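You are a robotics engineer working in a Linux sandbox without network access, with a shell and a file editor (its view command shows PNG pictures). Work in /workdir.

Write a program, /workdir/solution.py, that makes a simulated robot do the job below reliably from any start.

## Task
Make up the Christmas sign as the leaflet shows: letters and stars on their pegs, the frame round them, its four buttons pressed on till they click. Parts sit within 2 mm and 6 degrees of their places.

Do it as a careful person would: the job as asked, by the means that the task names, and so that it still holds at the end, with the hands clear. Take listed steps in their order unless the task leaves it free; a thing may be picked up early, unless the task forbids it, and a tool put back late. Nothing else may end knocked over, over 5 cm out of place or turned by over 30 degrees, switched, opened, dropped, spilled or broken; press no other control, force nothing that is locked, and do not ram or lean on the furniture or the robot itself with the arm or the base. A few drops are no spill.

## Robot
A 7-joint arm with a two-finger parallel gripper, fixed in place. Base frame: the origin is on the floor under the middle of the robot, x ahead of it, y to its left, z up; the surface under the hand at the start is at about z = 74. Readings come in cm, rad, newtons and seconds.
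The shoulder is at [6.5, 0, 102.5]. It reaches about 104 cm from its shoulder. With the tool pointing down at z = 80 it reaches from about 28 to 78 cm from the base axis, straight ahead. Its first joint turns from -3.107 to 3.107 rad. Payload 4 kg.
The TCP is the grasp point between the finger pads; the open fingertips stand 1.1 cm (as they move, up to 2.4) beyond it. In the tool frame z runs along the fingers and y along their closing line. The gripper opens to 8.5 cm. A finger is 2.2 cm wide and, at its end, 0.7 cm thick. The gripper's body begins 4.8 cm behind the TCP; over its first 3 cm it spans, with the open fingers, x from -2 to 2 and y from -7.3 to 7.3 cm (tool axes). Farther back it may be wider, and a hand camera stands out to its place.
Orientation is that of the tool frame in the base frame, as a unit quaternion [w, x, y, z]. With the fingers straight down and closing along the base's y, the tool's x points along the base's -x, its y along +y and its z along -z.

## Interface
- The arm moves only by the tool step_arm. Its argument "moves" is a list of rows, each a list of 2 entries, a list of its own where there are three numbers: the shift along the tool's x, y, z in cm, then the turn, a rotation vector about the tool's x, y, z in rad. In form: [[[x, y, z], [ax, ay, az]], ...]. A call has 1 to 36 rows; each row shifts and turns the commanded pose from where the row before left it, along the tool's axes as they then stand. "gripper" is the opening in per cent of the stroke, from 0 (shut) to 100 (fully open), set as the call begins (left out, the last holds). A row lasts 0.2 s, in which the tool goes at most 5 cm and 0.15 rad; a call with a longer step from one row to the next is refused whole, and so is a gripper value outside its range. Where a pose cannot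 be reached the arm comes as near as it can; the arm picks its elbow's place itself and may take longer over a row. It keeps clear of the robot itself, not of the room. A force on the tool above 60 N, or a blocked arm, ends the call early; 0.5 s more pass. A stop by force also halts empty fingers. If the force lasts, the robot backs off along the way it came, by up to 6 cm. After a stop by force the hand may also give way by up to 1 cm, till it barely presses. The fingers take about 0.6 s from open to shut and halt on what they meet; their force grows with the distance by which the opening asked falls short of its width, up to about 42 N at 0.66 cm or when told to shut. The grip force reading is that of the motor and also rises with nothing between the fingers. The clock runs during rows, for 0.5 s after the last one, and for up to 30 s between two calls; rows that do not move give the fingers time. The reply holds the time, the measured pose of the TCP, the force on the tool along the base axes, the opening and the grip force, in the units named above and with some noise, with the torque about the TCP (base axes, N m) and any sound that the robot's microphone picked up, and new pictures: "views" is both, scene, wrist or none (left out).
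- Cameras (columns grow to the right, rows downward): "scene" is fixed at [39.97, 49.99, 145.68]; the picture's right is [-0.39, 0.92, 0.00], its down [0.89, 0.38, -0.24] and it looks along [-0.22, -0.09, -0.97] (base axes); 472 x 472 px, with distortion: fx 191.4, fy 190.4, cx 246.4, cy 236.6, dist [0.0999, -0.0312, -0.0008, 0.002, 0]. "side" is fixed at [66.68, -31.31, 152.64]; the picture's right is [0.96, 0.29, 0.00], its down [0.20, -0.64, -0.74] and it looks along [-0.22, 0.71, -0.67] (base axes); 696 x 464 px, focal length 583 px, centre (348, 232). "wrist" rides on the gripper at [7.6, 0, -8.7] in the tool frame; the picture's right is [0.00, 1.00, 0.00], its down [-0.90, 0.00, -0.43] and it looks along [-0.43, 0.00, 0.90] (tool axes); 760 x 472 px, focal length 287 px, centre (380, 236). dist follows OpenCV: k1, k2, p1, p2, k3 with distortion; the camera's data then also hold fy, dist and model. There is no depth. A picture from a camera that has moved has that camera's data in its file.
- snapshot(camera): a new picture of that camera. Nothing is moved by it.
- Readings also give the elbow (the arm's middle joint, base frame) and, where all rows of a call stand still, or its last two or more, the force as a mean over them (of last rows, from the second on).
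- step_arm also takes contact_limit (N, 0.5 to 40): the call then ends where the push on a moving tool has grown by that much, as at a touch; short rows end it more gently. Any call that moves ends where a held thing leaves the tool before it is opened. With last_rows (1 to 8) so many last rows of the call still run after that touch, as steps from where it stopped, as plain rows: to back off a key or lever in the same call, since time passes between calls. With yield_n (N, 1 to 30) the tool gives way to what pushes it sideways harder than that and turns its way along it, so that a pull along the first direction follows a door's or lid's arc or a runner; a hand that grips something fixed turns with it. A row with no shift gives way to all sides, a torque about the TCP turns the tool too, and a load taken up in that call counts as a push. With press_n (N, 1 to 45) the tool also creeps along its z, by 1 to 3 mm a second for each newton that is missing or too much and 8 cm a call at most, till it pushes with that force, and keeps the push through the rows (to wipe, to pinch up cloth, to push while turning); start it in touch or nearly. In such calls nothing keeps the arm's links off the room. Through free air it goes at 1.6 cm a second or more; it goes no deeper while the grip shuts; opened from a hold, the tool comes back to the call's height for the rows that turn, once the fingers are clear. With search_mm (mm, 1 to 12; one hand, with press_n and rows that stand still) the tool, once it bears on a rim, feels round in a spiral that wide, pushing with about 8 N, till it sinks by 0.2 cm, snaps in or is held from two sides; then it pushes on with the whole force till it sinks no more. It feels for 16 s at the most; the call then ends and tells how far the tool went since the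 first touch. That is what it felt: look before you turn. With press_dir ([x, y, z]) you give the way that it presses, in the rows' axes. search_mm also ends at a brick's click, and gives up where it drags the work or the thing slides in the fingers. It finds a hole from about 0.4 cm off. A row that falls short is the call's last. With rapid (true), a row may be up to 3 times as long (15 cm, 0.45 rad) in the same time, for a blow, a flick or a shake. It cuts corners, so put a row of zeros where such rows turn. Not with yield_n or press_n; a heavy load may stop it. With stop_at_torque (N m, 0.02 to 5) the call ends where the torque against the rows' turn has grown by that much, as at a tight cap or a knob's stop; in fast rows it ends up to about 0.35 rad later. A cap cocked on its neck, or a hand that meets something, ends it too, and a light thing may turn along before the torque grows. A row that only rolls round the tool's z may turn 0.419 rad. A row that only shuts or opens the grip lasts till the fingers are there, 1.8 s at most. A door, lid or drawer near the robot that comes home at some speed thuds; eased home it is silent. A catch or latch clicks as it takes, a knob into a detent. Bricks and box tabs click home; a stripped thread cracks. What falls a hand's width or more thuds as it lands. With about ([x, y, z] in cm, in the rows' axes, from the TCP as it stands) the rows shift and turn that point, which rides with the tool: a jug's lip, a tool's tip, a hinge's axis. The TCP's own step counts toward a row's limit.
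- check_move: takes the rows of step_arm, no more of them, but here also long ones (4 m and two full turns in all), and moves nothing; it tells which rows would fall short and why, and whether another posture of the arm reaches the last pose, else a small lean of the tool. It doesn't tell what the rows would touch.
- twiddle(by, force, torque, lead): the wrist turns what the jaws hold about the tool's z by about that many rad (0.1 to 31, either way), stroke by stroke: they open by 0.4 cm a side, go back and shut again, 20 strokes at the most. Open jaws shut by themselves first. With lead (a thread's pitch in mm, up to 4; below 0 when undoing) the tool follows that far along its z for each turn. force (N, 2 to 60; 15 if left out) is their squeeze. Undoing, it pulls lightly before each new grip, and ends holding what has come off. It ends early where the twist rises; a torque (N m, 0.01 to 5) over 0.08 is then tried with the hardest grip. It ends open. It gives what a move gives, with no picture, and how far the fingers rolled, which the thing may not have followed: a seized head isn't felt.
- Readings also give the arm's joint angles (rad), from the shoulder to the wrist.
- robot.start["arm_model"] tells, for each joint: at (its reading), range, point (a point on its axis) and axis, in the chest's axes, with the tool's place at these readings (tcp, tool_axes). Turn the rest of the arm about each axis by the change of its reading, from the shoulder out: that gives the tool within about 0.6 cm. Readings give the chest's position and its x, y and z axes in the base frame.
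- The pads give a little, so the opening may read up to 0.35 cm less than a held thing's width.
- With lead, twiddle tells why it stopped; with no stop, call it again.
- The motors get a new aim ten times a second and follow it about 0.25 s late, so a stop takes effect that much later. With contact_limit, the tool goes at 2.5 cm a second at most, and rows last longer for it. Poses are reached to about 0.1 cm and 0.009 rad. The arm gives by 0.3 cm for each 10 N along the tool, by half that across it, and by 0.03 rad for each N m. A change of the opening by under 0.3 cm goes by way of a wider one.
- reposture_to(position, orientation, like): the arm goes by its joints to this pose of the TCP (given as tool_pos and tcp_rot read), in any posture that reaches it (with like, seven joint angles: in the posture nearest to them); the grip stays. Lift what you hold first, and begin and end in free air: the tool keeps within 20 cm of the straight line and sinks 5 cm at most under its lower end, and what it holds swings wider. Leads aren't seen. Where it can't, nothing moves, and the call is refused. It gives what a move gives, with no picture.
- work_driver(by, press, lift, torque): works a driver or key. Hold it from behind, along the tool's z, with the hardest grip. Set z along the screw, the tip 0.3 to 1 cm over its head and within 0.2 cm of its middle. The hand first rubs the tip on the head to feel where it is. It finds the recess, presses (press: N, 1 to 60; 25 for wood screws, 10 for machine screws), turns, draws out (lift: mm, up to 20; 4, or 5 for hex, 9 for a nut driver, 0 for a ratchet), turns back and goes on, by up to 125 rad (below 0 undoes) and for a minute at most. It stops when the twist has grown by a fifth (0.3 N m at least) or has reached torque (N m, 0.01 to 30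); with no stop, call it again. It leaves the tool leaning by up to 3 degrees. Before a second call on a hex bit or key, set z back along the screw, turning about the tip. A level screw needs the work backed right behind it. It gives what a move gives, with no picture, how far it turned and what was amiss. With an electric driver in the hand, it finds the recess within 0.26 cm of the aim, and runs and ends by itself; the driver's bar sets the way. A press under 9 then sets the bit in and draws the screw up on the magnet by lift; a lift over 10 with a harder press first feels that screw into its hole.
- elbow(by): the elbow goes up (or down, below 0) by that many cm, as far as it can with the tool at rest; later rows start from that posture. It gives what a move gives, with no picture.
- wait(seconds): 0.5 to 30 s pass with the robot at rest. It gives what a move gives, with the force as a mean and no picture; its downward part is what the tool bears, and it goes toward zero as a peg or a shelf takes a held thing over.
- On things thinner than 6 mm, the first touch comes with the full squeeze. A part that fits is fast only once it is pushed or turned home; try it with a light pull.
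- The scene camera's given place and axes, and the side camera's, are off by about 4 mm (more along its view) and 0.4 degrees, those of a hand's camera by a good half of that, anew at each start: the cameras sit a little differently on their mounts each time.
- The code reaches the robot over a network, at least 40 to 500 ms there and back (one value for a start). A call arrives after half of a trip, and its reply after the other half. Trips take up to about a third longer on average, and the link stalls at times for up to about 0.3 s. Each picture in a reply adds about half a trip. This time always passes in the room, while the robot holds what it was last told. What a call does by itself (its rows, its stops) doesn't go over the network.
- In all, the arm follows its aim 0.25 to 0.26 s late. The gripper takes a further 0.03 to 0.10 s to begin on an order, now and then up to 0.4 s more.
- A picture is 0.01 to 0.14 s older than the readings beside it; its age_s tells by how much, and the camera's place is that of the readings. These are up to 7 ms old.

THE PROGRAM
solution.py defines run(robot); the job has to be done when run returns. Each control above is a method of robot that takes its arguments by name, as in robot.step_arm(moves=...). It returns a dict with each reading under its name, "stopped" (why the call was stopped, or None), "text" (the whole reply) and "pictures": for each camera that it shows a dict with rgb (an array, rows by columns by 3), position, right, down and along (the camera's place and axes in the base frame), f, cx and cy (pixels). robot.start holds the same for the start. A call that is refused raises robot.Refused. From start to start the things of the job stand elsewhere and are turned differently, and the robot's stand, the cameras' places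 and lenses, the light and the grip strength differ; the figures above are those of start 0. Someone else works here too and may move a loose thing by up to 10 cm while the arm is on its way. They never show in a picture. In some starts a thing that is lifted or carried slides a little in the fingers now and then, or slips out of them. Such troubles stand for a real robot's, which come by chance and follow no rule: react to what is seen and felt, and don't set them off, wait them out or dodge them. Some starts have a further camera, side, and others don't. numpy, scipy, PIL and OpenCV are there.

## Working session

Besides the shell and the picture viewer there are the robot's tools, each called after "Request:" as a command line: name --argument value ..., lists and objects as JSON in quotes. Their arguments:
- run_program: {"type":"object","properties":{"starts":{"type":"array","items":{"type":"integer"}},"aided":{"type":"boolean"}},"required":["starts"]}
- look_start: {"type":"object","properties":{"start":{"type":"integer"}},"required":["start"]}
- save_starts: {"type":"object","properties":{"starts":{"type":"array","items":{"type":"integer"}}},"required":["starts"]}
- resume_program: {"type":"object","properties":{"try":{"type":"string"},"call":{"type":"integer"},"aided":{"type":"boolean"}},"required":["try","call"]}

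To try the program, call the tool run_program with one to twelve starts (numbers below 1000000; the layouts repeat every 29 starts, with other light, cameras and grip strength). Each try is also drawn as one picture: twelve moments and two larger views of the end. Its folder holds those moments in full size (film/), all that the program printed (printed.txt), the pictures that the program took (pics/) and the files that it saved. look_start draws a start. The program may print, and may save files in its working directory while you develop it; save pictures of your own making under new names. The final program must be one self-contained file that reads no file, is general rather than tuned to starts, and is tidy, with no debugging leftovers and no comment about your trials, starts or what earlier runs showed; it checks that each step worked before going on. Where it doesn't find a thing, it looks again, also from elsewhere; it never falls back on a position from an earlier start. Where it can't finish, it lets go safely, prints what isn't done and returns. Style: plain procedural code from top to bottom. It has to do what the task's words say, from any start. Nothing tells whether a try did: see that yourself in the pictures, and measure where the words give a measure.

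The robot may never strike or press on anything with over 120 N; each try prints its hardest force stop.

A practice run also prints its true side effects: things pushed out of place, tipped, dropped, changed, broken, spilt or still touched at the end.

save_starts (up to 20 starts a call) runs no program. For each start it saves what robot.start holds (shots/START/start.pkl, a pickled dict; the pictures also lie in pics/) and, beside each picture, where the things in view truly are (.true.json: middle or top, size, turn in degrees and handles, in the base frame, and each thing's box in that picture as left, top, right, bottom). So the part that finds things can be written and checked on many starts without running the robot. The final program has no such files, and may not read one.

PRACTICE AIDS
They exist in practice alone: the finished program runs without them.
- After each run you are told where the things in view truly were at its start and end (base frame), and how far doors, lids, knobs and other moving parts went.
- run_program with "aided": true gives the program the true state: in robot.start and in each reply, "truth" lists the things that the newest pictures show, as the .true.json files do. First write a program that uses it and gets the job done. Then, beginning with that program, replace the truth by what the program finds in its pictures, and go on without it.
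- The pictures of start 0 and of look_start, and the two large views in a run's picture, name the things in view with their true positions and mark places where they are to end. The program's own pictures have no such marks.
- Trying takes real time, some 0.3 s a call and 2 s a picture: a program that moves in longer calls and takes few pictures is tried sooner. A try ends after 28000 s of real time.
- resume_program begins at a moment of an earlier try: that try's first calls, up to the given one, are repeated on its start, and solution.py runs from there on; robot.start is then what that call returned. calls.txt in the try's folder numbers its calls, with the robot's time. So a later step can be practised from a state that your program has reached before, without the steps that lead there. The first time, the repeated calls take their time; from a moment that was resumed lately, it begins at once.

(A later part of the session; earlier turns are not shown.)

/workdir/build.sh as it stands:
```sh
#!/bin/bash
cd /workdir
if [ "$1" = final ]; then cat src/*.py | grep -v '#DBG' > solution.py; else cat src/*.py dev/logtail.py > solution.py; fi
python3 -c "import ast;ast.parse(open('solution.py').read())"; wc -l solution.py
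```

```bash
cd /workdir && ./build.sh && cp -r src /tmp/src_013 && cat dev/log.sh && cat dev/logtail.py
```

```text
1775 solution.py
#!/bin/bash
# the unusual lines of a run's prints
for r in "$@"; do echo "== $r"
python3 - /workdir/runs/$r/dbg.txt <<'P'
import sys,re
head=None; final=False
lines=open(sys.argv[1]).read().split('\n')
for k,l in enumerate(lines):
    l=l.rstrip(); w=l.split(); num=lambda: [float(x) for x in re.findall(r'-?\d+\.?\d*',l)]
    if not w: continue
    if ' cost ' in l: head=l
    if ' cost ' in l and num()[1]<4: continue
    if w[0] in('settle','elbow','grip','calibration','board','ledge') : continue
    if w[0]=='survey' and '[]' in l and 'True' in l: continue
    if w[0]=='pregrasp' and num()[1]>0.7 and num()[2]<0.3: continue
    if w[0]=='in' and max(num()[1],num()[8])>0.55 and num()[8]<num()[1]+0.25 and max(map(abs,num()[2:5]))<0.2: continue
    if w[0]=='insert' and w[1]=='True' and abs(num()[2])<0.2 and max(map(abs,num()[3:6]))<6: continue
    if w[0]=='poke' and num()[6]<3: continue
    if w[0]=='far' and w[2]=='at' and abs(num()[0])<1.5: continue
    if w[0]=='far' and w[2]!='at' and num()[0]<0.6: continue
    if w[0]=='verify' and num()[1]>0.6 and abs(num()[4])<0.25: continue
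    if w[0]=='heard' and w[2:]==['snap']: continue
    if w[0]=='click' and w[1]=="'snap'" and num()[2]<12: continue
    if head and head!=l: print(head[:90])
    head=None
    print(l[:135])
P
done


DEV = {}
_run = run
def run(robot):
    import pickle, time, traceback
    log = []
    def keep(name, kw, r):
        d = {k: v for k, v in r.items() if k != 'pictures'}
        if 'wrist' in r.get('pictures', {}):
            p = dict(r['pictures']['wrist']); p['png'] = cv2.imencode('.png', p.pop('rgb'))[1]; d['wrist'] = p
        d['call'] = (name, kw); d['tag'] = DEV.get('tag'); log.append(d); DEV['n'] = len(log) - 1
    class Wrap:
        start = robot.start; Refused = robot.Refused
        def __getattr__(self, name):
            def f(**kw):
                r = getattr(robot, name)(**kw)
                if name != 'check_move': keep(name, kw, r)
                return r
            return f
    keep('start', {}, robot.start)
    t0 = time.time()
    import sys
    out = sys.stdout; sys.stdout = open('dbg.txt', 'w', buffering=1)
    try:
        _run(Wrap())
    except Exception:
        traceback.print_exc(limit=-4, file=sys.stdout)
    finally:
        pickle.dump(log, open('log.pkl', 'wb'))
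        if 'job' in DEV: DEV['job'] = {k: v for k, v in vars(DEV['job']).items() if k not in ('robot', 'reply')}
        pickle.dump(DEV, open('dev.pkl', 'wb'))
        sys.stdout.close(); sys.stdout = out
        print(open('dbg.txt').read().strip().split('\n')[-1][:150])
        print('real', round(time.time() - t0), 'cpu', round(time.process_time()))
DEV = {}
```

Request:
run_program --starts '[4,6,8,9,11,14,16,17,18,19]'

```text
start 4: the program ran to its end; ended at 626 s after 247 calls; force stops 0; side effects: none; picture: runs/013_start4/film.png
truly, at the start (base frame, cm): gingham peg board middle [46.0, 42.5, 75.9], turned -47.0 degrees; thick red h middle [59.8, 14.0, 74.6], turned -137.0 degrees; thick red o middle [14.7, 54.3, 74.6], turned -145.0 degrees; thick green h middle [23.4, 67.4, 74.6], turned -82.0 degrees; thick green o middle [50.4, 12.8, 74.6], turned -33.0 degrees; thick white h middle [24.7, 56.9, 74.6], turned 154.0 degrees; thick white o middle [63.9, 27.7, 74.6], turned -27.0 degrees; thick star middle [33.4, 72.4, 74.6], turned 120.0 degrees; thick star middle [78.1, 38.5, 74.6], turned 15.0 degrees; long frame strip middle [31.3, 27.9, 74.6], turned -45.0 degrees; short frame strip middle [33.3, 54.0, 74.6], turned 44.0 degrees; long frame strip middle [38.8, 29.4, 74.6], turned -50.0 degrees; short frame strip middle [74.0, 28.0, 74.6], turned -46.0 degrees; corner button middle [17.5, 41.4, 74.7], turned 125.0 degrees; corner button middle [35.8, 17.9, 74.7], turned -63.0 degrees; corner button middle [24.1, 42.5, 74.7], turned -123.0 degrees
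truly, at the end (base frame, cm): gingham peg board middle [46.1, 42.7, 75.9], turned -48.0 degrees; thick red h middle [43.0, 51.4, 76.4], turned -48.0 degrees; thick red o middle [46.4, 47.7, 76.4], turned -48.0 degrees; thick green h middle [51.1, 42.5, 76.4], turned -48.0 degrees; thick green o middle [54.4, 38.8, 76.4], turned 132.0 degrees; thick white h middle [41.8, 42.1, 76.4], turned 132.0 degrees; thick white o middle [45.1, 38.4, 76.4], turned 132.0 degrees; thick star middle [37.3, 46.7, 76.4], turned 96.0 degrees; thick star middle [49.2, 34.0, 76.4], turned 23.0 degrees; long frame strip middle [52.4, 48.5, 76.4], turned 132.0 degrees; short frame strip middle [37.3, 52.3, 76.4], turned 42.0 degrees; long frame strip middle [39.7, 36.8, 76.4], turned -48.0 degrees; short frame strip middle [54.9, 33.0, 76.4], turned 43.0 degrees; corner button middle [30.9, 46.5, 77.8], turned 60.0 degrees; corner button middle [48.5, 27.2, 77.8], turned -16.0 degrees; corner button middle [61.3, 38.8, 77.8], turned -64.0 degrees
The sign is made up.
real 1162 cpu 114

start 6: the program ran to its end; ended at 621 s after 237 calls; force stops 0; side effects: none; picture: runs/013_start6/film.png
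truly, at the start (base frame, cm): gingham peg board middle [49.1, 37.0, 75.9], turned -49.0 degrees; thick red h middle [63.5, 14.6, 74.6], turned 125.0 degrees; thick red o middle [23.7, 41.8, 74.6], turned 135.0 degrees; thick green h middle [48.8, 57.9, 74.6], turned -143.0 degrees; thick green o middle [57.6, 10.4, 74.6], turned -47.0 degrees; thick white h middle [28.4, 55.5, 74.6], turned 145.0 degrees; thick white o middle [69.9, 20.4, 74.6], turned -153.0 degrees; thick star middle [29.9, 67.3, 74.6], turned 38.0 degrees; thick star middle [73.3, 31.3, 74.6], turned -108.0 degrees; long frame strip middle [38.3, 19.9, 74.6], turned -53.0 degrees; short frame strip middle [35.4, 50.8, 74.6], turned 39.0 degrees; long frame strip middle [40.4, 26.8, 74.6], turned -46.0 degrees; short frame strip middle [61.9, 22.5, 74.6], turned 41.0 degrees; corner button middle [19.6, 38.2, 74.7], turned -22.0 degrees; corner button middle [53.6, 2.6, 74.7], turned -3.0 degrees; corner button middle [20.3, 53.4, 74.7], turned 172.0 degrees
truly, at the end (base frame, cm): gingham peg board middle [49.2, 37.0, 75.9], turned -49.0 degrees; thick red h middle [46.4, 45.8, 76.4], turned 130.0 degrees; thick red o middle [49.7, 42.0, 76.4], turned 131.0 degrees; thick green h middle [54.2, 36.7, 76.4], turned 131.0 degrees; thick green o middle [57.5, 32.9, 76.4], turned 131.0 degrees; thick white h middle [44.9, 36.6, 76.4], turned 131.0 degrees; thick white o middle [48.1, 32.7, 76.4], turned 131.0 degrees; thick star middle [40.8, 41.5, 76.4], turned 23.0 degrees; thick star middle [52.3, 28.2, 76.4], turned -49.0 degrees; long frame strip middle [42.7, 31.4, 76.4], turned -49.0 degrees; short frame strip middle [57.8, 27.1, 76.4], turned 40.0 degrees; long frame strip middle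 [55.8, 42.6, 76.4], turned -49.0 degrees; short frame strip middle [40.7, 47.0, 76.4], turned 41.0 degrees; corner button middle [47.2, 52.5, 77.8], turned -141.0 degrees; corner button middle [51.2, 21.5, 77.8], turned -25.0 degrees; corner button middle [64.3, 32.7, 77.8], turned -122.0 degrees
The sign is made up.
real 1171 cpu 128

start 8: the program ran to its end; ended at 697 s after 239 calls; force stops 0; side effects: none; picture: runs/013_start8/film.png
truly, at the start (base frame, cm): gingham peg board middle [42.7, 43.5, 75.9], turned -48.0 degrees; thick red h middle [55.9, 22.5, 74.6], turned -32.0 degrees; thick red o middle [17.3, 52.9, 74.6], turned 88.0 degrees; thick green h middle [26.3, 69.9, 74.6], turned -159.0 degrees; thick green o middle [46.0, 17.3, 74.6], turned 145.0 degrees; thick white h middle [22.5, 59.3, 74.6], turned -141.0 degrees; thick white o middle [66.7, 33.6, 74.6], turned 49.0 degrees; thick star middle [26.9, 80.7, 74.6], turned 28.0 degrees; thick star middle [76.4, 43.7, 74.6], turned -161.0 degrees; long frame strip middle [29.8, 27.3, 74.6], turned -44.0 degrees; short frame strip middle [31.6, 58.0, 74.6], turned 46.0 degrees; long frame strip middle [30.2, 34.3, 74.6], turned 134.0 degrees; short frame strip middle [55.0, 30.0, 74.6], turned 48.0 degrees; corner button middle [11.3, 57.6, 74.7], turned 139.0 degrees; corner button middle [40.8, 14.1, 74.7], turned -13.0 degrees; corner button middle [21.7, 48.4, 74.7], turned -14.0 degrees
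truly, at the end (base frame, cm): gingham peg board middle [42.8, 43.5, 75.9], turned -48.0 degrees; thick red h middle [39.8, 52.2, 76.4], turned 131.0 degrees; thick red o middle [43.1, 48.5, 76.4], turned 131.0 degrees; thick green h middle [47.8, 43.3, 76.4], turned -49.0 degrees; thick green o middle [51.1, 39.6, 76.4], turned -48.0 degrees; thick white h middle [38.4, 43.0, 76.4], turned -48.0 degrees; thick white o middle [41.8, 39.2, 76.4], turned 132.0 degrees; thick star middle [34.5, 47.7, 76.4], turned -48.0 degrees; thick star middle [46.1, 34.5, 76.4], turned -121.0 degrees; long frame strip middle [36.3, 37.8, 76.4], turned -48.0 degrees; short frame strip middle [51.5, 33.7, 76.4], turned 42.0 degrees; long frame strip middle [49.2, 49.2, 76.4], turned -49.0 degrees; short frame strip middle [34.1, 53.3, 76.4], turned 41.0 degrees; corner button middle [57.9, 39.4, 77.8], turned 177.0 degrees; corner button middle [45.0, 28.0, 77.8], turned 11.0 degrees; corner button middle [40.5, 59.0, 77.8], turned -126.0 degrees
The sign is made up.
real 1240 cpu 123

start 9: the program ran to its end; ended at 619 s after 252 calls; force stops 0; side effects: none; picture: runs/013_start9/film.png
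truly, at the start (base frame, cm): gingham peg board middle [55.8, 31.1, 75.9], turned -53.0 degrees; thick red h middle [72.9, 5.2, 74.6], turned -11.0 degrees; thick red o middle [40.1, 59.7, 74.6], turned -128.0 degrees; thick green h middle [48.8, 66.9, 74.6], turned 179.0 degrees; thick green o middle [62.5, 2.6, 74.6], turned -167.0 degrees; thick white h middle [33.8, 44.9, 74.6], turned -59.0 degrees; thick white o middle [78.1, 11.0, 74.6], turned 69.0 degrees; thick star middle [41.9, 51.1, 74.6], turned 64.0 degrees; thick star middle [80.7, 23.4, 74.6], turned 123.0 degrees; long frame strip middle [42.2, 16.9, 74.6], turned -40.0 degrees; short frame strip middle [27.5, 46.8, 74.6], turned -131.0 degrees; long frame strip middle [45.8, 19.7, 74.6], turned -45.0 degrees; short frame strip middle [69.0, 18.9, 74.6], turned 45.0 degrees; corner button middle [29.9, 31.1, 74.7], turned 83.0 degrees; corner button middle [54.3, 4.9, 74.7], turned -30.0 degrees; corner button middle [22.5, 34.1, 74.7], turned -177.0 degrees
truly, at the end (base frame, cm): gingham peg board middle [55.7, 31.2, 75.9], turned -53.0 degrees; thick red h middle [53.4, 40.1, 76.4], turned 128.0 degrees; thick red o middle [56.5, 36.1, 76.4], turned 128.0 degrees; thick green h middle [60.7, 30.6, 76.4], turned 127.0 degrees; thick green o middle [63.7, 26.6, 76.4], turned -53.0 degrees; thick white h middle [51.3, 31.0, 76.4], turned 127.0 degrees; thick white o middle [54.4, 27.0, 76.4], turned -53.0 degrees; thick star middle [47.5, 36.1, 76.4], turned 20.0 degrees; thick star middle [58.1, 21.9, 76.4], turned 164.0 degrees; long frame strip middle [62.6, 36.4, 76.4], turned -53.0 degrees; short frame strip middle [47.8, 41.6, 76.4], turned -142.0 degrees; long frame strip middle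 [48.9, 25.9, 76.4], turned -53.0 degrees; short frame strip middle [63.7, 20.7, 76.4], turned 38.0 degrees; corner button middle [54.6, 46.8, 77.8], turned -21.0 degrees; corner button middle [70.5, 26.0, 77.8], turned 90.0 degrees; corner button middle [40.9, 36.3, 77.8], turned 140.0 degrees
The sign is made up.
real 1165 cpu 108

start 11: the program ran to its end; ended at 641 s after 249 calls; force stops 0; side effects: none; picture: runs/013_start11/film.png
truly, at the start (base frame, cm): gingham peg board middle [55.6, 28.5, 75.9], turned -42.0 degrees; thick red h middle [71.1, 3.4, 74.6], turned 60.0 degrees; thick red o middle [24.8, 39.9, 74.6], turned -68.0 degrees; thick green h middle [54.8, 64.8, 74.6], turned 35.0 degrees; thick green o middle [55.2, -2.6, 74.6], turned -31.0 degrees; thick white h middle [34.8, 50.8, 74.6], turned -7.0 degrees; thick white o middle [74.4, 11.1, 74.6], turned -144.0 degrees; thick star middle [40.2, 61.3, 74.6], turned -83.0 degrees; thick star middle [92.2, 24.0, 74.6], turned 54.0 degrees; long frame strip middle [42.0, 16.1, 74.6], turned -52.0 degrees; short frame strip middle [45.0, 42.4, 74.6], turned 44.0 degrees; long frame strip middle [45.8, 19.7, 74.6], turned -45.0 degrees; short frame strip middle [68.4, 14.3, 74.6], turned 43.0 degrees; corner button middle [34.9, 41.7, 74.7], turned 148.0 degrees; corner button middle [56.7, 6.3, 74.7], turned 0.0 degrees; corner button middle [46.6, 49.7, 74.7], turned 35.0 degrees
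truly, at the end (base frame, cm): gingham peg board middle [55.8, 28.5, 75.9], turned -42.0 degrees; thick red h middle [51.9, 36.8, 76.4], turned -42.0 degrees; thick red o middle [55.6, 33.5, 76.4], turned 138.0 degrees; thick green h middle [60.8, 28.8, 76.4], turned -42.0 degrees; thick green o middle [64.5, 25.4, 76.4], turned -42.0 degrees; thick white h middle [51.5, 27.5, 76.4], turned -43.0 degrees; thick white o middle [55.2, 24.1, 76.4], turned 138.0 degrees; thick star middle [47.1, 31.6, 76.4], turned -114.0 degrees; thick star middle [59.5, 19.9, 76.4], turned 101.0 degrees; long frame strip middle [50.0, 22.1, 76.4], turned 138.0 degrees; short frame strip middle [46.1, 37.3, 76.4], turned 48.0 degrees; long frame strip middle [61.6, 34.8, 76.4], turned -42.0 degrees; short frame strip middle [65.5, 19.6, 76.4], turned 48.0 degrees; corner button middle [51.9, 43.6, 77.8], turned 59.0 degrees; corner button middle [59.7, 13.3, 77.8], turned 53.0 degrees; corner button middle [40.3, 30.9, 77.8], turned 0.0 degrees
The sign is made up.
real 1212 cpu 117

start 14: the program ran to its end; ended at 837 s after 336 calls; force stops 0; side effects: none; picture: runs/013_start14/film.png
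truly, at the start (base frame, cm): gingham peg board middle [56.5, 35.9, 75.9], turned -43.0 degrees; thick red h middle [67.4, 13.9, 74.6], turned -146.0 degrees; thick red o middle [22.3, 41.3, 74.6], turned -64.0 degrees; thick green h middle [29.1, 50.9, 74.6], turned -170.0 degrees; thick green o middle [62.6, 8.8, 74.6], turned -35.0 degrees; thick white h middle [47.8, 56.0, 74.6], turned -144.0 degrees; thick white o middle [75.7, 22.9, 74.6], turned -55.0 degrees; thick star middle [39.3, 60.4, 74.6], turned 73.0 degrees; thick star middle [83.6, 25.9, 74.6], turned 170.0 degrees; long frame strip middle [43.8, 22.7, 74.6], turned -42.0 degrees; short frame strip middle [36.3, 47.9, 74.6], turned 46.0 degrees; long frame strip middle [45.8, 26.7, 74.6], turned -45.0 degrees; short frame strip middle [69.1, 24.3, 74.6], turned 45.0 degrees; corner button middle [51.7, 69.8, 74.7], turned 177.0 degrees; corner button middle [45.3, 14.7, 74.7], turned -30.0 degrees; corner button middle [44.2, 50.7, 74.7], turned 96.0 degrees
truly, at the end (base frame, cm): gingham peg board middle [56.6, 35.6, 75.9], turned -42.0 degrees; thick red h middle [52.7, 43.9, 76.4], turned 138.0 degrees; thick red o middle [56.4, 40.6, 76.4], turned 139.0 degrees; thick green h middle [61.6, 36.0, 76.4], turned 138.0 degrees; thick green o middle [65.4, 32.6, 76.4], turned -41.0 degrees; thick white h middle [52.4, 34.6, 76.4], turned 138.0 degrees; thick white o middle [56.1, 31.2, 76.4], turned -41.0 degrees; thick star middle [47.6, 38.9, 76.4], turned 31.0 degrees; thick star middle [60.9, 27.0, 76.4], turned -114.0 degrees; long frame strip middle [50.9, 29.2, 76.4], turned -42.0 degrees; short frame strip middle [46.8, 44.3, 76.4], turned 48.0 degrees; long frame strip middle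 [62.4, 42.0, 76.4], turned 138.0 degrees; short frame strip middle [28.0, 48.1, 74.6], turned 71.0 degrees; corner button middle [51.7, 69.8, 74.7], turned 177.0 degrees; corner button middle [45.3, 14.7, 74.7], turned -30.0 degrees; corner button middle [44.2, 50.7, 74.7], turned 96.0 degrees
Not done: brown short strip, brown short strip, red button, red button, red button, red button
real 1564 cpu 158

start 16: the program ran to its end; ended at 848 s after 338 calls; force stops 0; side effects: none; picture: runs/013_start16/film.png
truly, at the start (base frame, cm): gingham peg board middle [51.1, 40.4, 75.9], turned -46.0 degrees; thick red h middle [64.3, 13.6, 74.6], turned -159.0 degrees; thick red o middle [28.4, 62.2, 74.6], turned -149.0 degrees; thick green h middle [16.3, 47.9, 74.6], turned -65.0 degrees; thick green o middle [55.9, 10.4, 74.6], turned 111.0 degrees; thick white h middle [27.7, 51.6, 74.6], turned 148.0 degrees; thick white o middle [73.0, 19.4, 74.6], turned -156.0 degrees; thick star middle [36.2, 67.2, 74.6], turned -92.0 degrees; thick star middle [77.5, 32.4, 74.6], turned -127.0 degrees; long frame strip middle [38.8, 27.7, 74.6], turned -46.0 degrees; short frame strip middle [37.0, 52.7, 74.6], turned 50.0 degrees; long frame strip middle [43.6, 28.5, 74.6], turned -44.0 degrees; short frame strip middle [67.5, 30.2, 74.6], turned 43.0 degrees; corner button middle [22.0, 55.4, 74.7], turned -28.0 degrees; corner button middle [65.3, 20.7, 74.7], turned 135.0 degrees; corner button middle [61.4, 48.6, 74.7], turned -95.0 degrees
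truly, at the end (base frame, cm): gingham peg board middle [51.0, 40.2, 75.9], turned -46.0 degrees; thick red h middle [47.8, 48.8, 76.4], turned 134.0 degrees; thick red o middle [51.2, 45.2, 76.4], turned -47.0 degrees; thick green h middle [56.0, 40.1, 76.4], turned -46.0 degrees; thick green o middle [59.4, 36.5, 76.4], turned -46.0 degrees; thick white h middle [46.7, 39.5, 76.4], turned -47.0 degrees; thick white o middle [50.1, 35.9, 76.4], turned 134.0 degrees; thick star middle [42.6, 43.9, 76.4], turned -120.0 degrees; thick star middle [54.6, 31.5, 76.4], turned -47.0 degrees; long frame strip middle [44.8, 34.2, 76.4], turned -46.0 degrees; short frame strip middle [42.0, 49.7, 76.4], turned 44.0 degrees; long frame strip middle [57.2, 46.1, 76.4], turned -46.0 degrees; short frame strip middle [60.1, 30.7, 76.4], turned 44.0 degrees; corner button middle [48.2, 55.6, 77.8], turned -145.0 degrees; corner button middle [66.2, 36.6, 77.8], turned -107.0 degrees; corner button middle [53.8, 24.7, 77.8], turned -72.0 degrees
The sign is made up.
real 1601 cpu 135

start 17: the program ran to its end; ended at 682 s after 235 calls; force stops 0; side effects: none; picture: runs/013_start17/film.png
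truly, at the start (base frame, cm): gingham peg board middle [48.9, 35.0, 75.9], turned -43.0 degrees; thick red h middle [57.4, 13.6, 74.6], turned 12.0 degrees; thick red o middle [19.7, 38.7, 74.6], turned -141.0 degrees; thick green h middle [24.0, 57.7, 74.6], turned 116.0 degrees; thick green o middle [52.5, 2.9, 74.6], turned -57.0 degrees; thick white h middle [18.1, 50.8, 74.6], turned -59.0 degrees; thick white o middle [65.4, 17.6, 74.6], turned -143.0 degrees; thick star middle [27.1, 42.0, 74.6], turned -107.0 degrees; thick star middle [71.1, 22.6, 74.6], turned 138.0 degrees; long frame strip middle [38.1, 21.8, 74.6], turned -43.0 degrees; short frame strip middle [30.5, 60.1, 74.6], turned 139.0 degrees; long frame strip middle [38.7, 26.7, 74.6], turned -45.0 degrees; short frame strip middle [65.9, 26.6, 74.6], turned 50.0 degrees; corner button middle [12.3, 47.0, 74.7], turned 90.0 degrees; corner button middle [50.9, 15.3, 74.7], turned -35.0 degrees; corner button middle [52.5, 53.1, 74.7], turned 47.0 degrees
truly, at the end (base frame, cm): gingham peg board middle [49.0, 35.2, 75.9], turned -43.0 degrees; thick red h middle [45.3, 43.6, 76.4], turned -43.0 degrees; thick red o middle [49.0, 40.2, 76.4], turned 137.0 degrees; thick green h middle [54.1, 35.4, 76.4], turned -44.0 degrees; thick green o middle [57.7, 31.9, 76.4], turned -44.0 degrees; thick white h middle [44.8, 34.2, 76.4], turned 136.0 degrees; thick white o middle [48.4, 30.8, 76.4], turned 137.0 degrees; thick star middle [53.1, 26.5, 76.4], turned -116.0 degrees; thick star middle [40.2, 38.3, 76.4], turned 173.0 degrees; long frame strip middle [43.1, 28.9, 76.4], turned -43.0 degrees; short frame strip middle [58.5, 26.1, 76.4], turned 46.0 degrees; long frame strip middle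 [55.0, 41.4, 76.4], turned 137.0 degrees; short frame strip middle [39.5, 44.2, 76.4], turned 46.0 degrees; corner button middle [64.5, 32.4, 77.8], turned 146.0 degrees; corner button middle [33.6, 37.9, 77.8], turned -27.0 degrees; corner button middle [52.7, 19.9, 77.8], turned 15.0 degrees
The sign is made up.
real 1199 cpu 116

start 18: the program ran to its end; ended at 723 s after 252 calls; force stops 0; side effects: none; picture: runs/013_start18/film.png
truly, at the start (base frame, cm): gingham peg board middle [40.8, 42.9, 75.9], turned -48.0 degrees; thick red h middle [59.5, 19.0, 74.6], turned 33.0 degrees; thick red o middle [12.4, 57.6, 74.6], turned -83.0 degrees; thick green h middle [23.1, 61.4, 74.6], turned -39.0 degrees; thick green o middle [49.0, 12.6, 74.6], turned -38.0 degrees; thick white h middle [6.1, 52.8, 74.6], turned -19.0 degrees; thick white o middle [60.9, 29.7, 74.6], turned -127.0 degrees; thick star middle [17.1, 71.5, 74.6], turned 64.0 degrees; thick star middle [71.6, 35.1, 74.6], turned 152.0 degrees; long frame strip middle [28.3, 28.7, 74.6], turned -43.0 degrees; short frame strip middle [23.9, 53.3, 74.6], turned 47.0 degrees; long frame strip middle [31.7, 33.8, 74.6], turned -45.0 degrees; short frame strip middle [55.3, 47.3, 74.6], turned -45.0 degrees; corner button middle [24.5, 68.9, 74.7], turned -19.0 degrees; corner button middle [57.8, 34.7, 74.7], turned -140.0 degrees; corner button middle [17.5, 54.6, 74.7], turned -30.0 degrees
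truly, at the end (base frame, cm): gingham peg board middle [40.7, 43.0, 75.9], turned -47.0 degrees; thick red h middle [37.6, 51.7, 76.4], turned 133.0 degrees; thick red o middle [41.0, 48.0, 76.4], turned -47.0 degrees; thick green h middle [45.7, 42.9, 76.4], turned -47.0 degrees; thick green o middle [49.1, 39.2, 76.4], turned 133.0 degrees; thick white h middle [36.4, 42.4, 76.4], turned -47.0 degrees; thick white o middle [39.8, 38.8, 76.4], turned -48.0 degrees; thick star middle [32.1, 47.2, 76.4], turned 25.0 degrees; thick star middle [44.2, 34.1, 76.4], turned -120.0 degrees; long frame strip middle [34.3, 37.2, 76.4], turned -47.0 degrees; short frame strip middle [31.9, 52.7, 76.4], turned 43.0 degrees; long frame strip middle [47.1, 48.9, 76.4], turned 133.0 degrees; short frame strip middle [49.5, 33.4, 76.4], turned 43.0 degrees; corner button middle [25.5, 46.9, 77.8], turned -78.0 degrees; corner button middle [43.2, 27.6, 77.8], turned -174.0 degrees; corner button middle [38.2, 58.5, 77.8], turned -155.0 degrees
The sign is made up.
real 1247 cpu 119

start 19: the program ran to its end; ended at 1479 s after 442 calls; force stops 0; side effects: none; picture: runs/013_start19/film.png
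truly, at the start (base frame, cm): gingham peg board middle [34.3, 43.5, 75.9], turned -45.0 degrees; thick red h middle [45.9, 22.6, 74.6], turned -36.0 degrees; thick red o middle [4.6, 55.3, 74.6], turned 131.0 degrees; thick green h middle [29.5, 77.9, 74.6], turned 79.0 degrees; thick green o middle [36.8, 12.5, 74.6], turned 21.0 degrees; thick white h middle [14.7, 57.9, 74.6], turned -95.0 degrees; thick white o middle [52.7, 27.4, 74.6], turned 120.0 degrees; thick star middle [16.7, 71.0, 74.6], turned 69.0 degrees; thick star middle [60.2, 33.9, 74.6], turned -130.0 degrees; long frame strip middle [22.2, 29.4, 74.6], turned -46.0 degrees; short frame strip middle [22.1, 57.1, 74.6], turned 45.0 degrees; long frame strip middle [31.0, 27.6, 74.6], turned -41.0 degrees; short frame strip middle [46.6, 30.9, 74.6], turned 45.0 degrees; corner button middle [10.6, 49.7, 74.7], turned -154.0 degrees; corner button middle [19.3, 40.7, 74.7], turned -7.0 degrees; corner button middle [24.4, 65.4, 74.7], turned 57.0 degrees
truly, at the end (base frame, cm): gingham peg board middle [34.6, 43.4, 75.9], turned -46.0 degrees; thick red h middle [31.2, 52.1, 76.4], turned 134.0 degrees; thick red o middle [34.7, 48.5, 76.4], turned 134.0 degrees; thick green h middle [39.6, 43.4, 76.4], turned 134.0 degrees; thick green o middle [43.0, 39.9, 76.4], turned 134.0 degrees; thick white h middle [30.2, 42.8, 76.4], turned -46.0 degrees; thick white o middle [33.7, 39.1, 76.4], turned 134.0 degrees; thick star middle [25.8, 47.4, 76.4], turned 27.0 degrees; thick star middle [38.2, 34.8, 76.4], turned -46.0 degrees; long frame strip middle [40.7, 49.5, 76.4], turned 134.0 degrees; short frame strip middle [43.7, 34.0, 76.4], turned 44.0 degrees; long frame strip middle [28.4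, 37.4, 76.4], turned 134.0 degrees; short frame strip middle [25.4, 52.8, 76.4], turned 44.0 degrees; corner button middle [49.9, 40.0, 77.8], turned 35.0 degrees; corner button middle [37.5, 28.1, 77.8], turned 91.0 degrees; corner button middle [31.6, 58.8, 77.8], turned -64.0 degrees
The sign is made up.
real 2588 cpu 371
```

```bash
cd /workdir && dev/log.sh 013_start14 013_start16
```

```text
== 013_start14
   leg 2 [-0.41  0.   -0.96  1.8   0.46  1.58  2.68] 0.1 [ 33.4   0.8 110.5]
   leg 3 [-0.31  0.11 -0.77  1.7   0.37  1.47  1.99] 0.0 [ 39.1   3.3 108.6]
   leg 4 [-0.18  0.17 -0.51  1.61  0.24  1.35  1.33] 0.0 [ 44.6   5.1 107.4]
   leg 5 [-0.04  0.24 -0.26  1.53  0.12  1.22  0.66] 0.0 [ 51.    5.9 107. ]
   leg 6 [0.1  0.3  0.   1.45 0.   1.1  0.  ] 0.0 [ 58.    5.4 107.5]
green H t 187.5 cost 0.6 grip [1.4 0.  2.4] [ 0. -0.  0.] [ 0.8  1.   0.4  1.  -0.4  1.2 -
   stop 51 stopped in row 8: the held thing left the tool; the commanded pose is now the measured one False [ 0.2 -1.6 -0.2]
green H: the part slipped out of the fingers
   way 53 3 0 0.44
   found 54 False [30.88 50.63 73.96] 0.0 1.0
yellow star t 344.3 cost 2.0 grip [-1.3  0.4  2.7] [-0.31  0.36  0.  ] [ 0.9  0.9  0.2  1.
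   pregrasp 113 0.66 [0.09 0.  ]
brown short strip t 456.6 cost 0.3 grip [0.  0.  2.7] [ 0. -0.  0.] [ 0.7  0.8  0.3  1.4 -
   far end at last 1.78 [-2.3 -0.   7.3]
   insert True [0.11 0.12 0.3 ] [-2.3 -0.   7.3] [-0.32  0.22 -0.2 ] 1.79
   resync 175 0.6 0.012
   verify 176 0.88 [ 0.1  -0.02  0.36] [-0.027  0.025  0.001]
   verify 179 0.8 [0.01 0.02 0.26] [0.029 0.029 0.002]
brown short strip: the part doesn't sit in its place
   found 182 False [47.11 44.88 75.95] 0.05 0.74
brown short strip t 509.3 cost 2.0 grip [0.  0.  2.7] [ 0. -0.  0.] [ 0.   0.7 -0.7  1.6  
   far end 1.2 1.1
brown short strip: the strip's far end missed its post
   poke 200 [0.05 0.11 0.21] [-0.2 -0.8  4.4] [-0.13  0.06 -0.04]
brown short strip: the strip's near end missed its post
   poke 207 [0.12 0.03 0.37] [0.4 0.6 6.3] [-0.23  0.26  0.01]
brown short strip: the strip's near end missed its post
   poke 214 [0.06 0.02 0.24] [-0.3 -2.5  5.4] [ 0.18 -0.2   0.03]
brown short strip: the strip's near end missed its post
   far end 2.34 0.8
brown short strip: the strip's far end missed its post
   far end 1.61 1.0
brown short strip: the strip's far end missed its post
   put down 226 0.0 [29.  50.8 76.6] [ 1.22 -0.02  0.  ]
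   found 232 False [29.07 50.86 73.96] 0.0 1.0
brown short strip t 622.0 cost 1.7 grip [0.  0.  2.7] [ 0. -0.  0.] [ 1.7  0.4  0.2  1.8  
   poke 244 [-0.01 -0.01  0.2 ] [0.1 0.8 5. ] [-0.3   0.22 -0.04]
brown short strip: the strip's near end missed its post
   poke 252 [-0.02 -0.04  0.13] [-1.   1.6  4.9] [-0.26  0.25  0.03]
brown short strip: the strip's near end missed its post
   poke 259 [-0.04 -0.04  0.1 ] [-2.3  0.6  4.3] [-0.24  0.28  0.  ]
brown short strip: the strip's near end missed its post
   poke 266 [-0.07 -0.06  0.08] [1.4 1.1 4.5] [-0.24  0.17 -0.06]
brown short strip: the strip's near end missed its post
   poke 274 [ 0.03 -0.04  0.11] [-0.5 -0.4  4.1] [-0.19  0.17 -0.05]
brown short strip: the strip's near end missed its post
   poke 282 [-0.09 -0.01  0.11] [-1.2 -0.   5. ] [-0.11  0.11 -0.1 ]
brown short strip: the strip's near end missed its post
   put down 283 0.0 [29.  50.9 76.7] [1.23 0.01 0.  ]
   found 290 False [28.9  50.75 73.96] 0.0 1.0
brown short strip t 742.5 cost 2.9 grip [4.5 0.  2.8] [ 0.   -0.15  0.  ] [ 1.4  0.5 -0.2 
   far end 1.74 0.5
brown short strip: the strip's far end missed its post
   far end 0.99 0.5
brown short strip: the strip's far end missed its post
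   in hand 309 0.35 [-0.  0.  0.] [0. 0. 0.] | free 0.71 [0.67 0.   0.01] [0.002 0.001 0.   ]
   in hand 310 0.35 [-0. -0. -0.] [-0.  0.  0.] | free 0.67 [ 0.5   0.   -0.01] [0.002 0.004 0.   ]
   poke 314 [-0.04 -0.04 -0.01] [1.7 0.6 3.8] [-0.29  0.27  0.03]
   poke 316 [0.12 0.14 0.32] [-0.7 -0.2  6. ] [-0.01 -0.03  0.01]
brown short strip: the strip's near end missed its post
   in hand 318 0.35 [0.01 0.01 0.02] [-0.     0.011 -0.004] | free 0.67 [ 0.47 -0.    0.16] [0.    0.087 0.001]
   poke 323 [-0.    0.05 -0.02] [0.7 0.5 4.1] [-0.31  0.26 -0.01]
   poke 325 [0.03 0.03 0.41] [-0.7 -0.2  7. ] [-0.06  0.05 -0.04]
brown short strip: the strip's near end missed its post
   far end 0.93 0.5
brown short strip: the strip's far end missed its post
The brown short strip could not be mounted.
   put down 331 0.0 [29.4 52.1 76.8] [ 1.23 -0.05 -0.  ]
   stop 333 stopped in row 12: the force on the tool changed by as much as was asked; the commanded po False [-0.4 -0.2  0.9]
Not done: brown short strip, brown short strip, red button, red button, red button, red button
== 013_start16
green O t 215.3 cost 0.6 grip [0.  0.  2.4] [ 3.14 -0.    0.  ] [ 0.8  1.   0.3  0.9 -0.3 
   stop 67 stopped in row 13: the held thing left the tool; the commanded pose is now the measured on False [ 0.6 -0.6 -0.6]
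green O: the part slipped out of the fingers
   way 69 3 0 0.96
   found 70 False [56.74 12.14 74.02] 0.0 0.99
white O t 319.3 cost 0.3 grip [0.  0.  2.4] [ 0. -0.  0.] [ 0.9  0.8  0.2  1.4 -0.2  1.  -
   in hand 103 0.3 [-0.31 -0.04  0.04] [-0.004 -0.001  0.007] | free 0.82 [-0.11  0.01  0.43] [-0.001  0.008 -0.005]
   poke 106 [0.13 0.06 0.25] [-1.4 -0.7  3.3] [0.04 0.06 0.05]
   stop 107 stopped in row 5: the force on the tool changed by as much as was asked; the commanded pos False [-0.5 -0.1  1.1]
   insert False [0.13 0.05 0.88] [-0.5 -0.1  1.1] [-0.05 -0.01 -0.01] 4.92
white O: the part didn't go down on its pegs
   poke 112 [ 0.03 -0.03  0.23] [-1.5 -0.9  4.8] [ 0.    0.   -0.01]
white O: the part missed its pegs
   insert True [ 0.14 -0.04  0.4 ] [-2.1 -1.5  6.3] [0.05 0.11 0.07] 4.92
white O: the part didn't go down on its pegs
   poke 123 [-0.03 -0.01  0.55] [-3.6 -2.8 10.3] [-0.09  0.25  0.02]
white O: the part missed its pegs
   poke 128 [ 0.05 -0.04  0.55] [-1.5 -1.5  9.3] [-0.11  0.32 -0.01]
white O: the part missed its pegs
   poke 133 [-0.03  0.03  0.59] [-1.9  0.3  9.5] [-0.09  0.28 -0.01]
white O: the part missed its pegs
   put down 134 0.7 [27.7 51.6 76.2] [1.53 0.02 0.  ]
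   way 141 3 0 0.64
   found 142 False [27.74 51.55 74.02] 0.0 1.0
white O t 414.5 cost 0.3 grip [0.  0.  2.4] [ 0. -0.  0.] [ 2.2  0.8  1.   1.9 -0.5  0.6 -
   in hand 150 0.69 [-0.21  0.01  0.12] [ 0.     0.017 -0.005] | free 0.78 [-0.07  0.01  0.31] [ 0.     0.02  -0.006]
   stop 155 stopped in row 4: the force on the tool changed by as much as was asked; the commanded pos False [-0.7  0.   0.2]
   insert False [ 0.03 -0.02  0.71] [-0.7  0.   0.2] [-0.01  0.   -0.05] 4.91
white O: the part didn't go down on its pegs
yellow star t 463.0 cost 0.3 grip [-0.2  0.3  2.6] [-0.    0.12  0.  ] [ 0.8  0.8  0.2  1.
   resync 164 0.55 0.01
brown long strip t 515.2 cost 1.5 grip [-6.8  0.   2.8] [ 3.14 -0.15  0.  ] [ 0.2  0.8 -0.
   resync 194 0.25 0.017
brown short strip t 621.1 cost 0.1 grip [0.  0.  2.7] [ 0. -0.  0.] [ 0.9  0.9 -0.1  1.1  
   far end 0.67 1.3
   far end at last 2.11 [-3.1 -1.3  5.9]
   insert True [-0.    0.06  0.29] [-3.1 -1.3  5.9] [ 0.15 -0.06  0.05] 1.8
   resync 256 0.52 0.014
   verify 257 0.86 [0.06 0.04 0.34] [-0.004 -0.04   0.   ]
brown short strip: the part doesn't sit in its place
   found 263 False [60.18 30.82 75.92] 0.05 0.64
brown short strip t 675.0 cost 4.3 grip [0.8 0.  2.7] [ 0. -0.  0.] [-0.4  0.8 -0.9  1.5  0.3  0.8  0.8]
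   pregrasp 265 0.35 [0.04 0.  ]
red button t 809.9 cost 0.3 grip [-0.2 -0.2  2.9] [0.79 0.12 0.  ] [ 1.2  0.8  0.4  1.5 -0
   final [np.float64(1.0), np.float64(1.0), np.float64(1.0), np.float64(1.0), np.float64(1.0), np.float64(1.0), np.float64(1.0), np.flo
The sign is made up.
```

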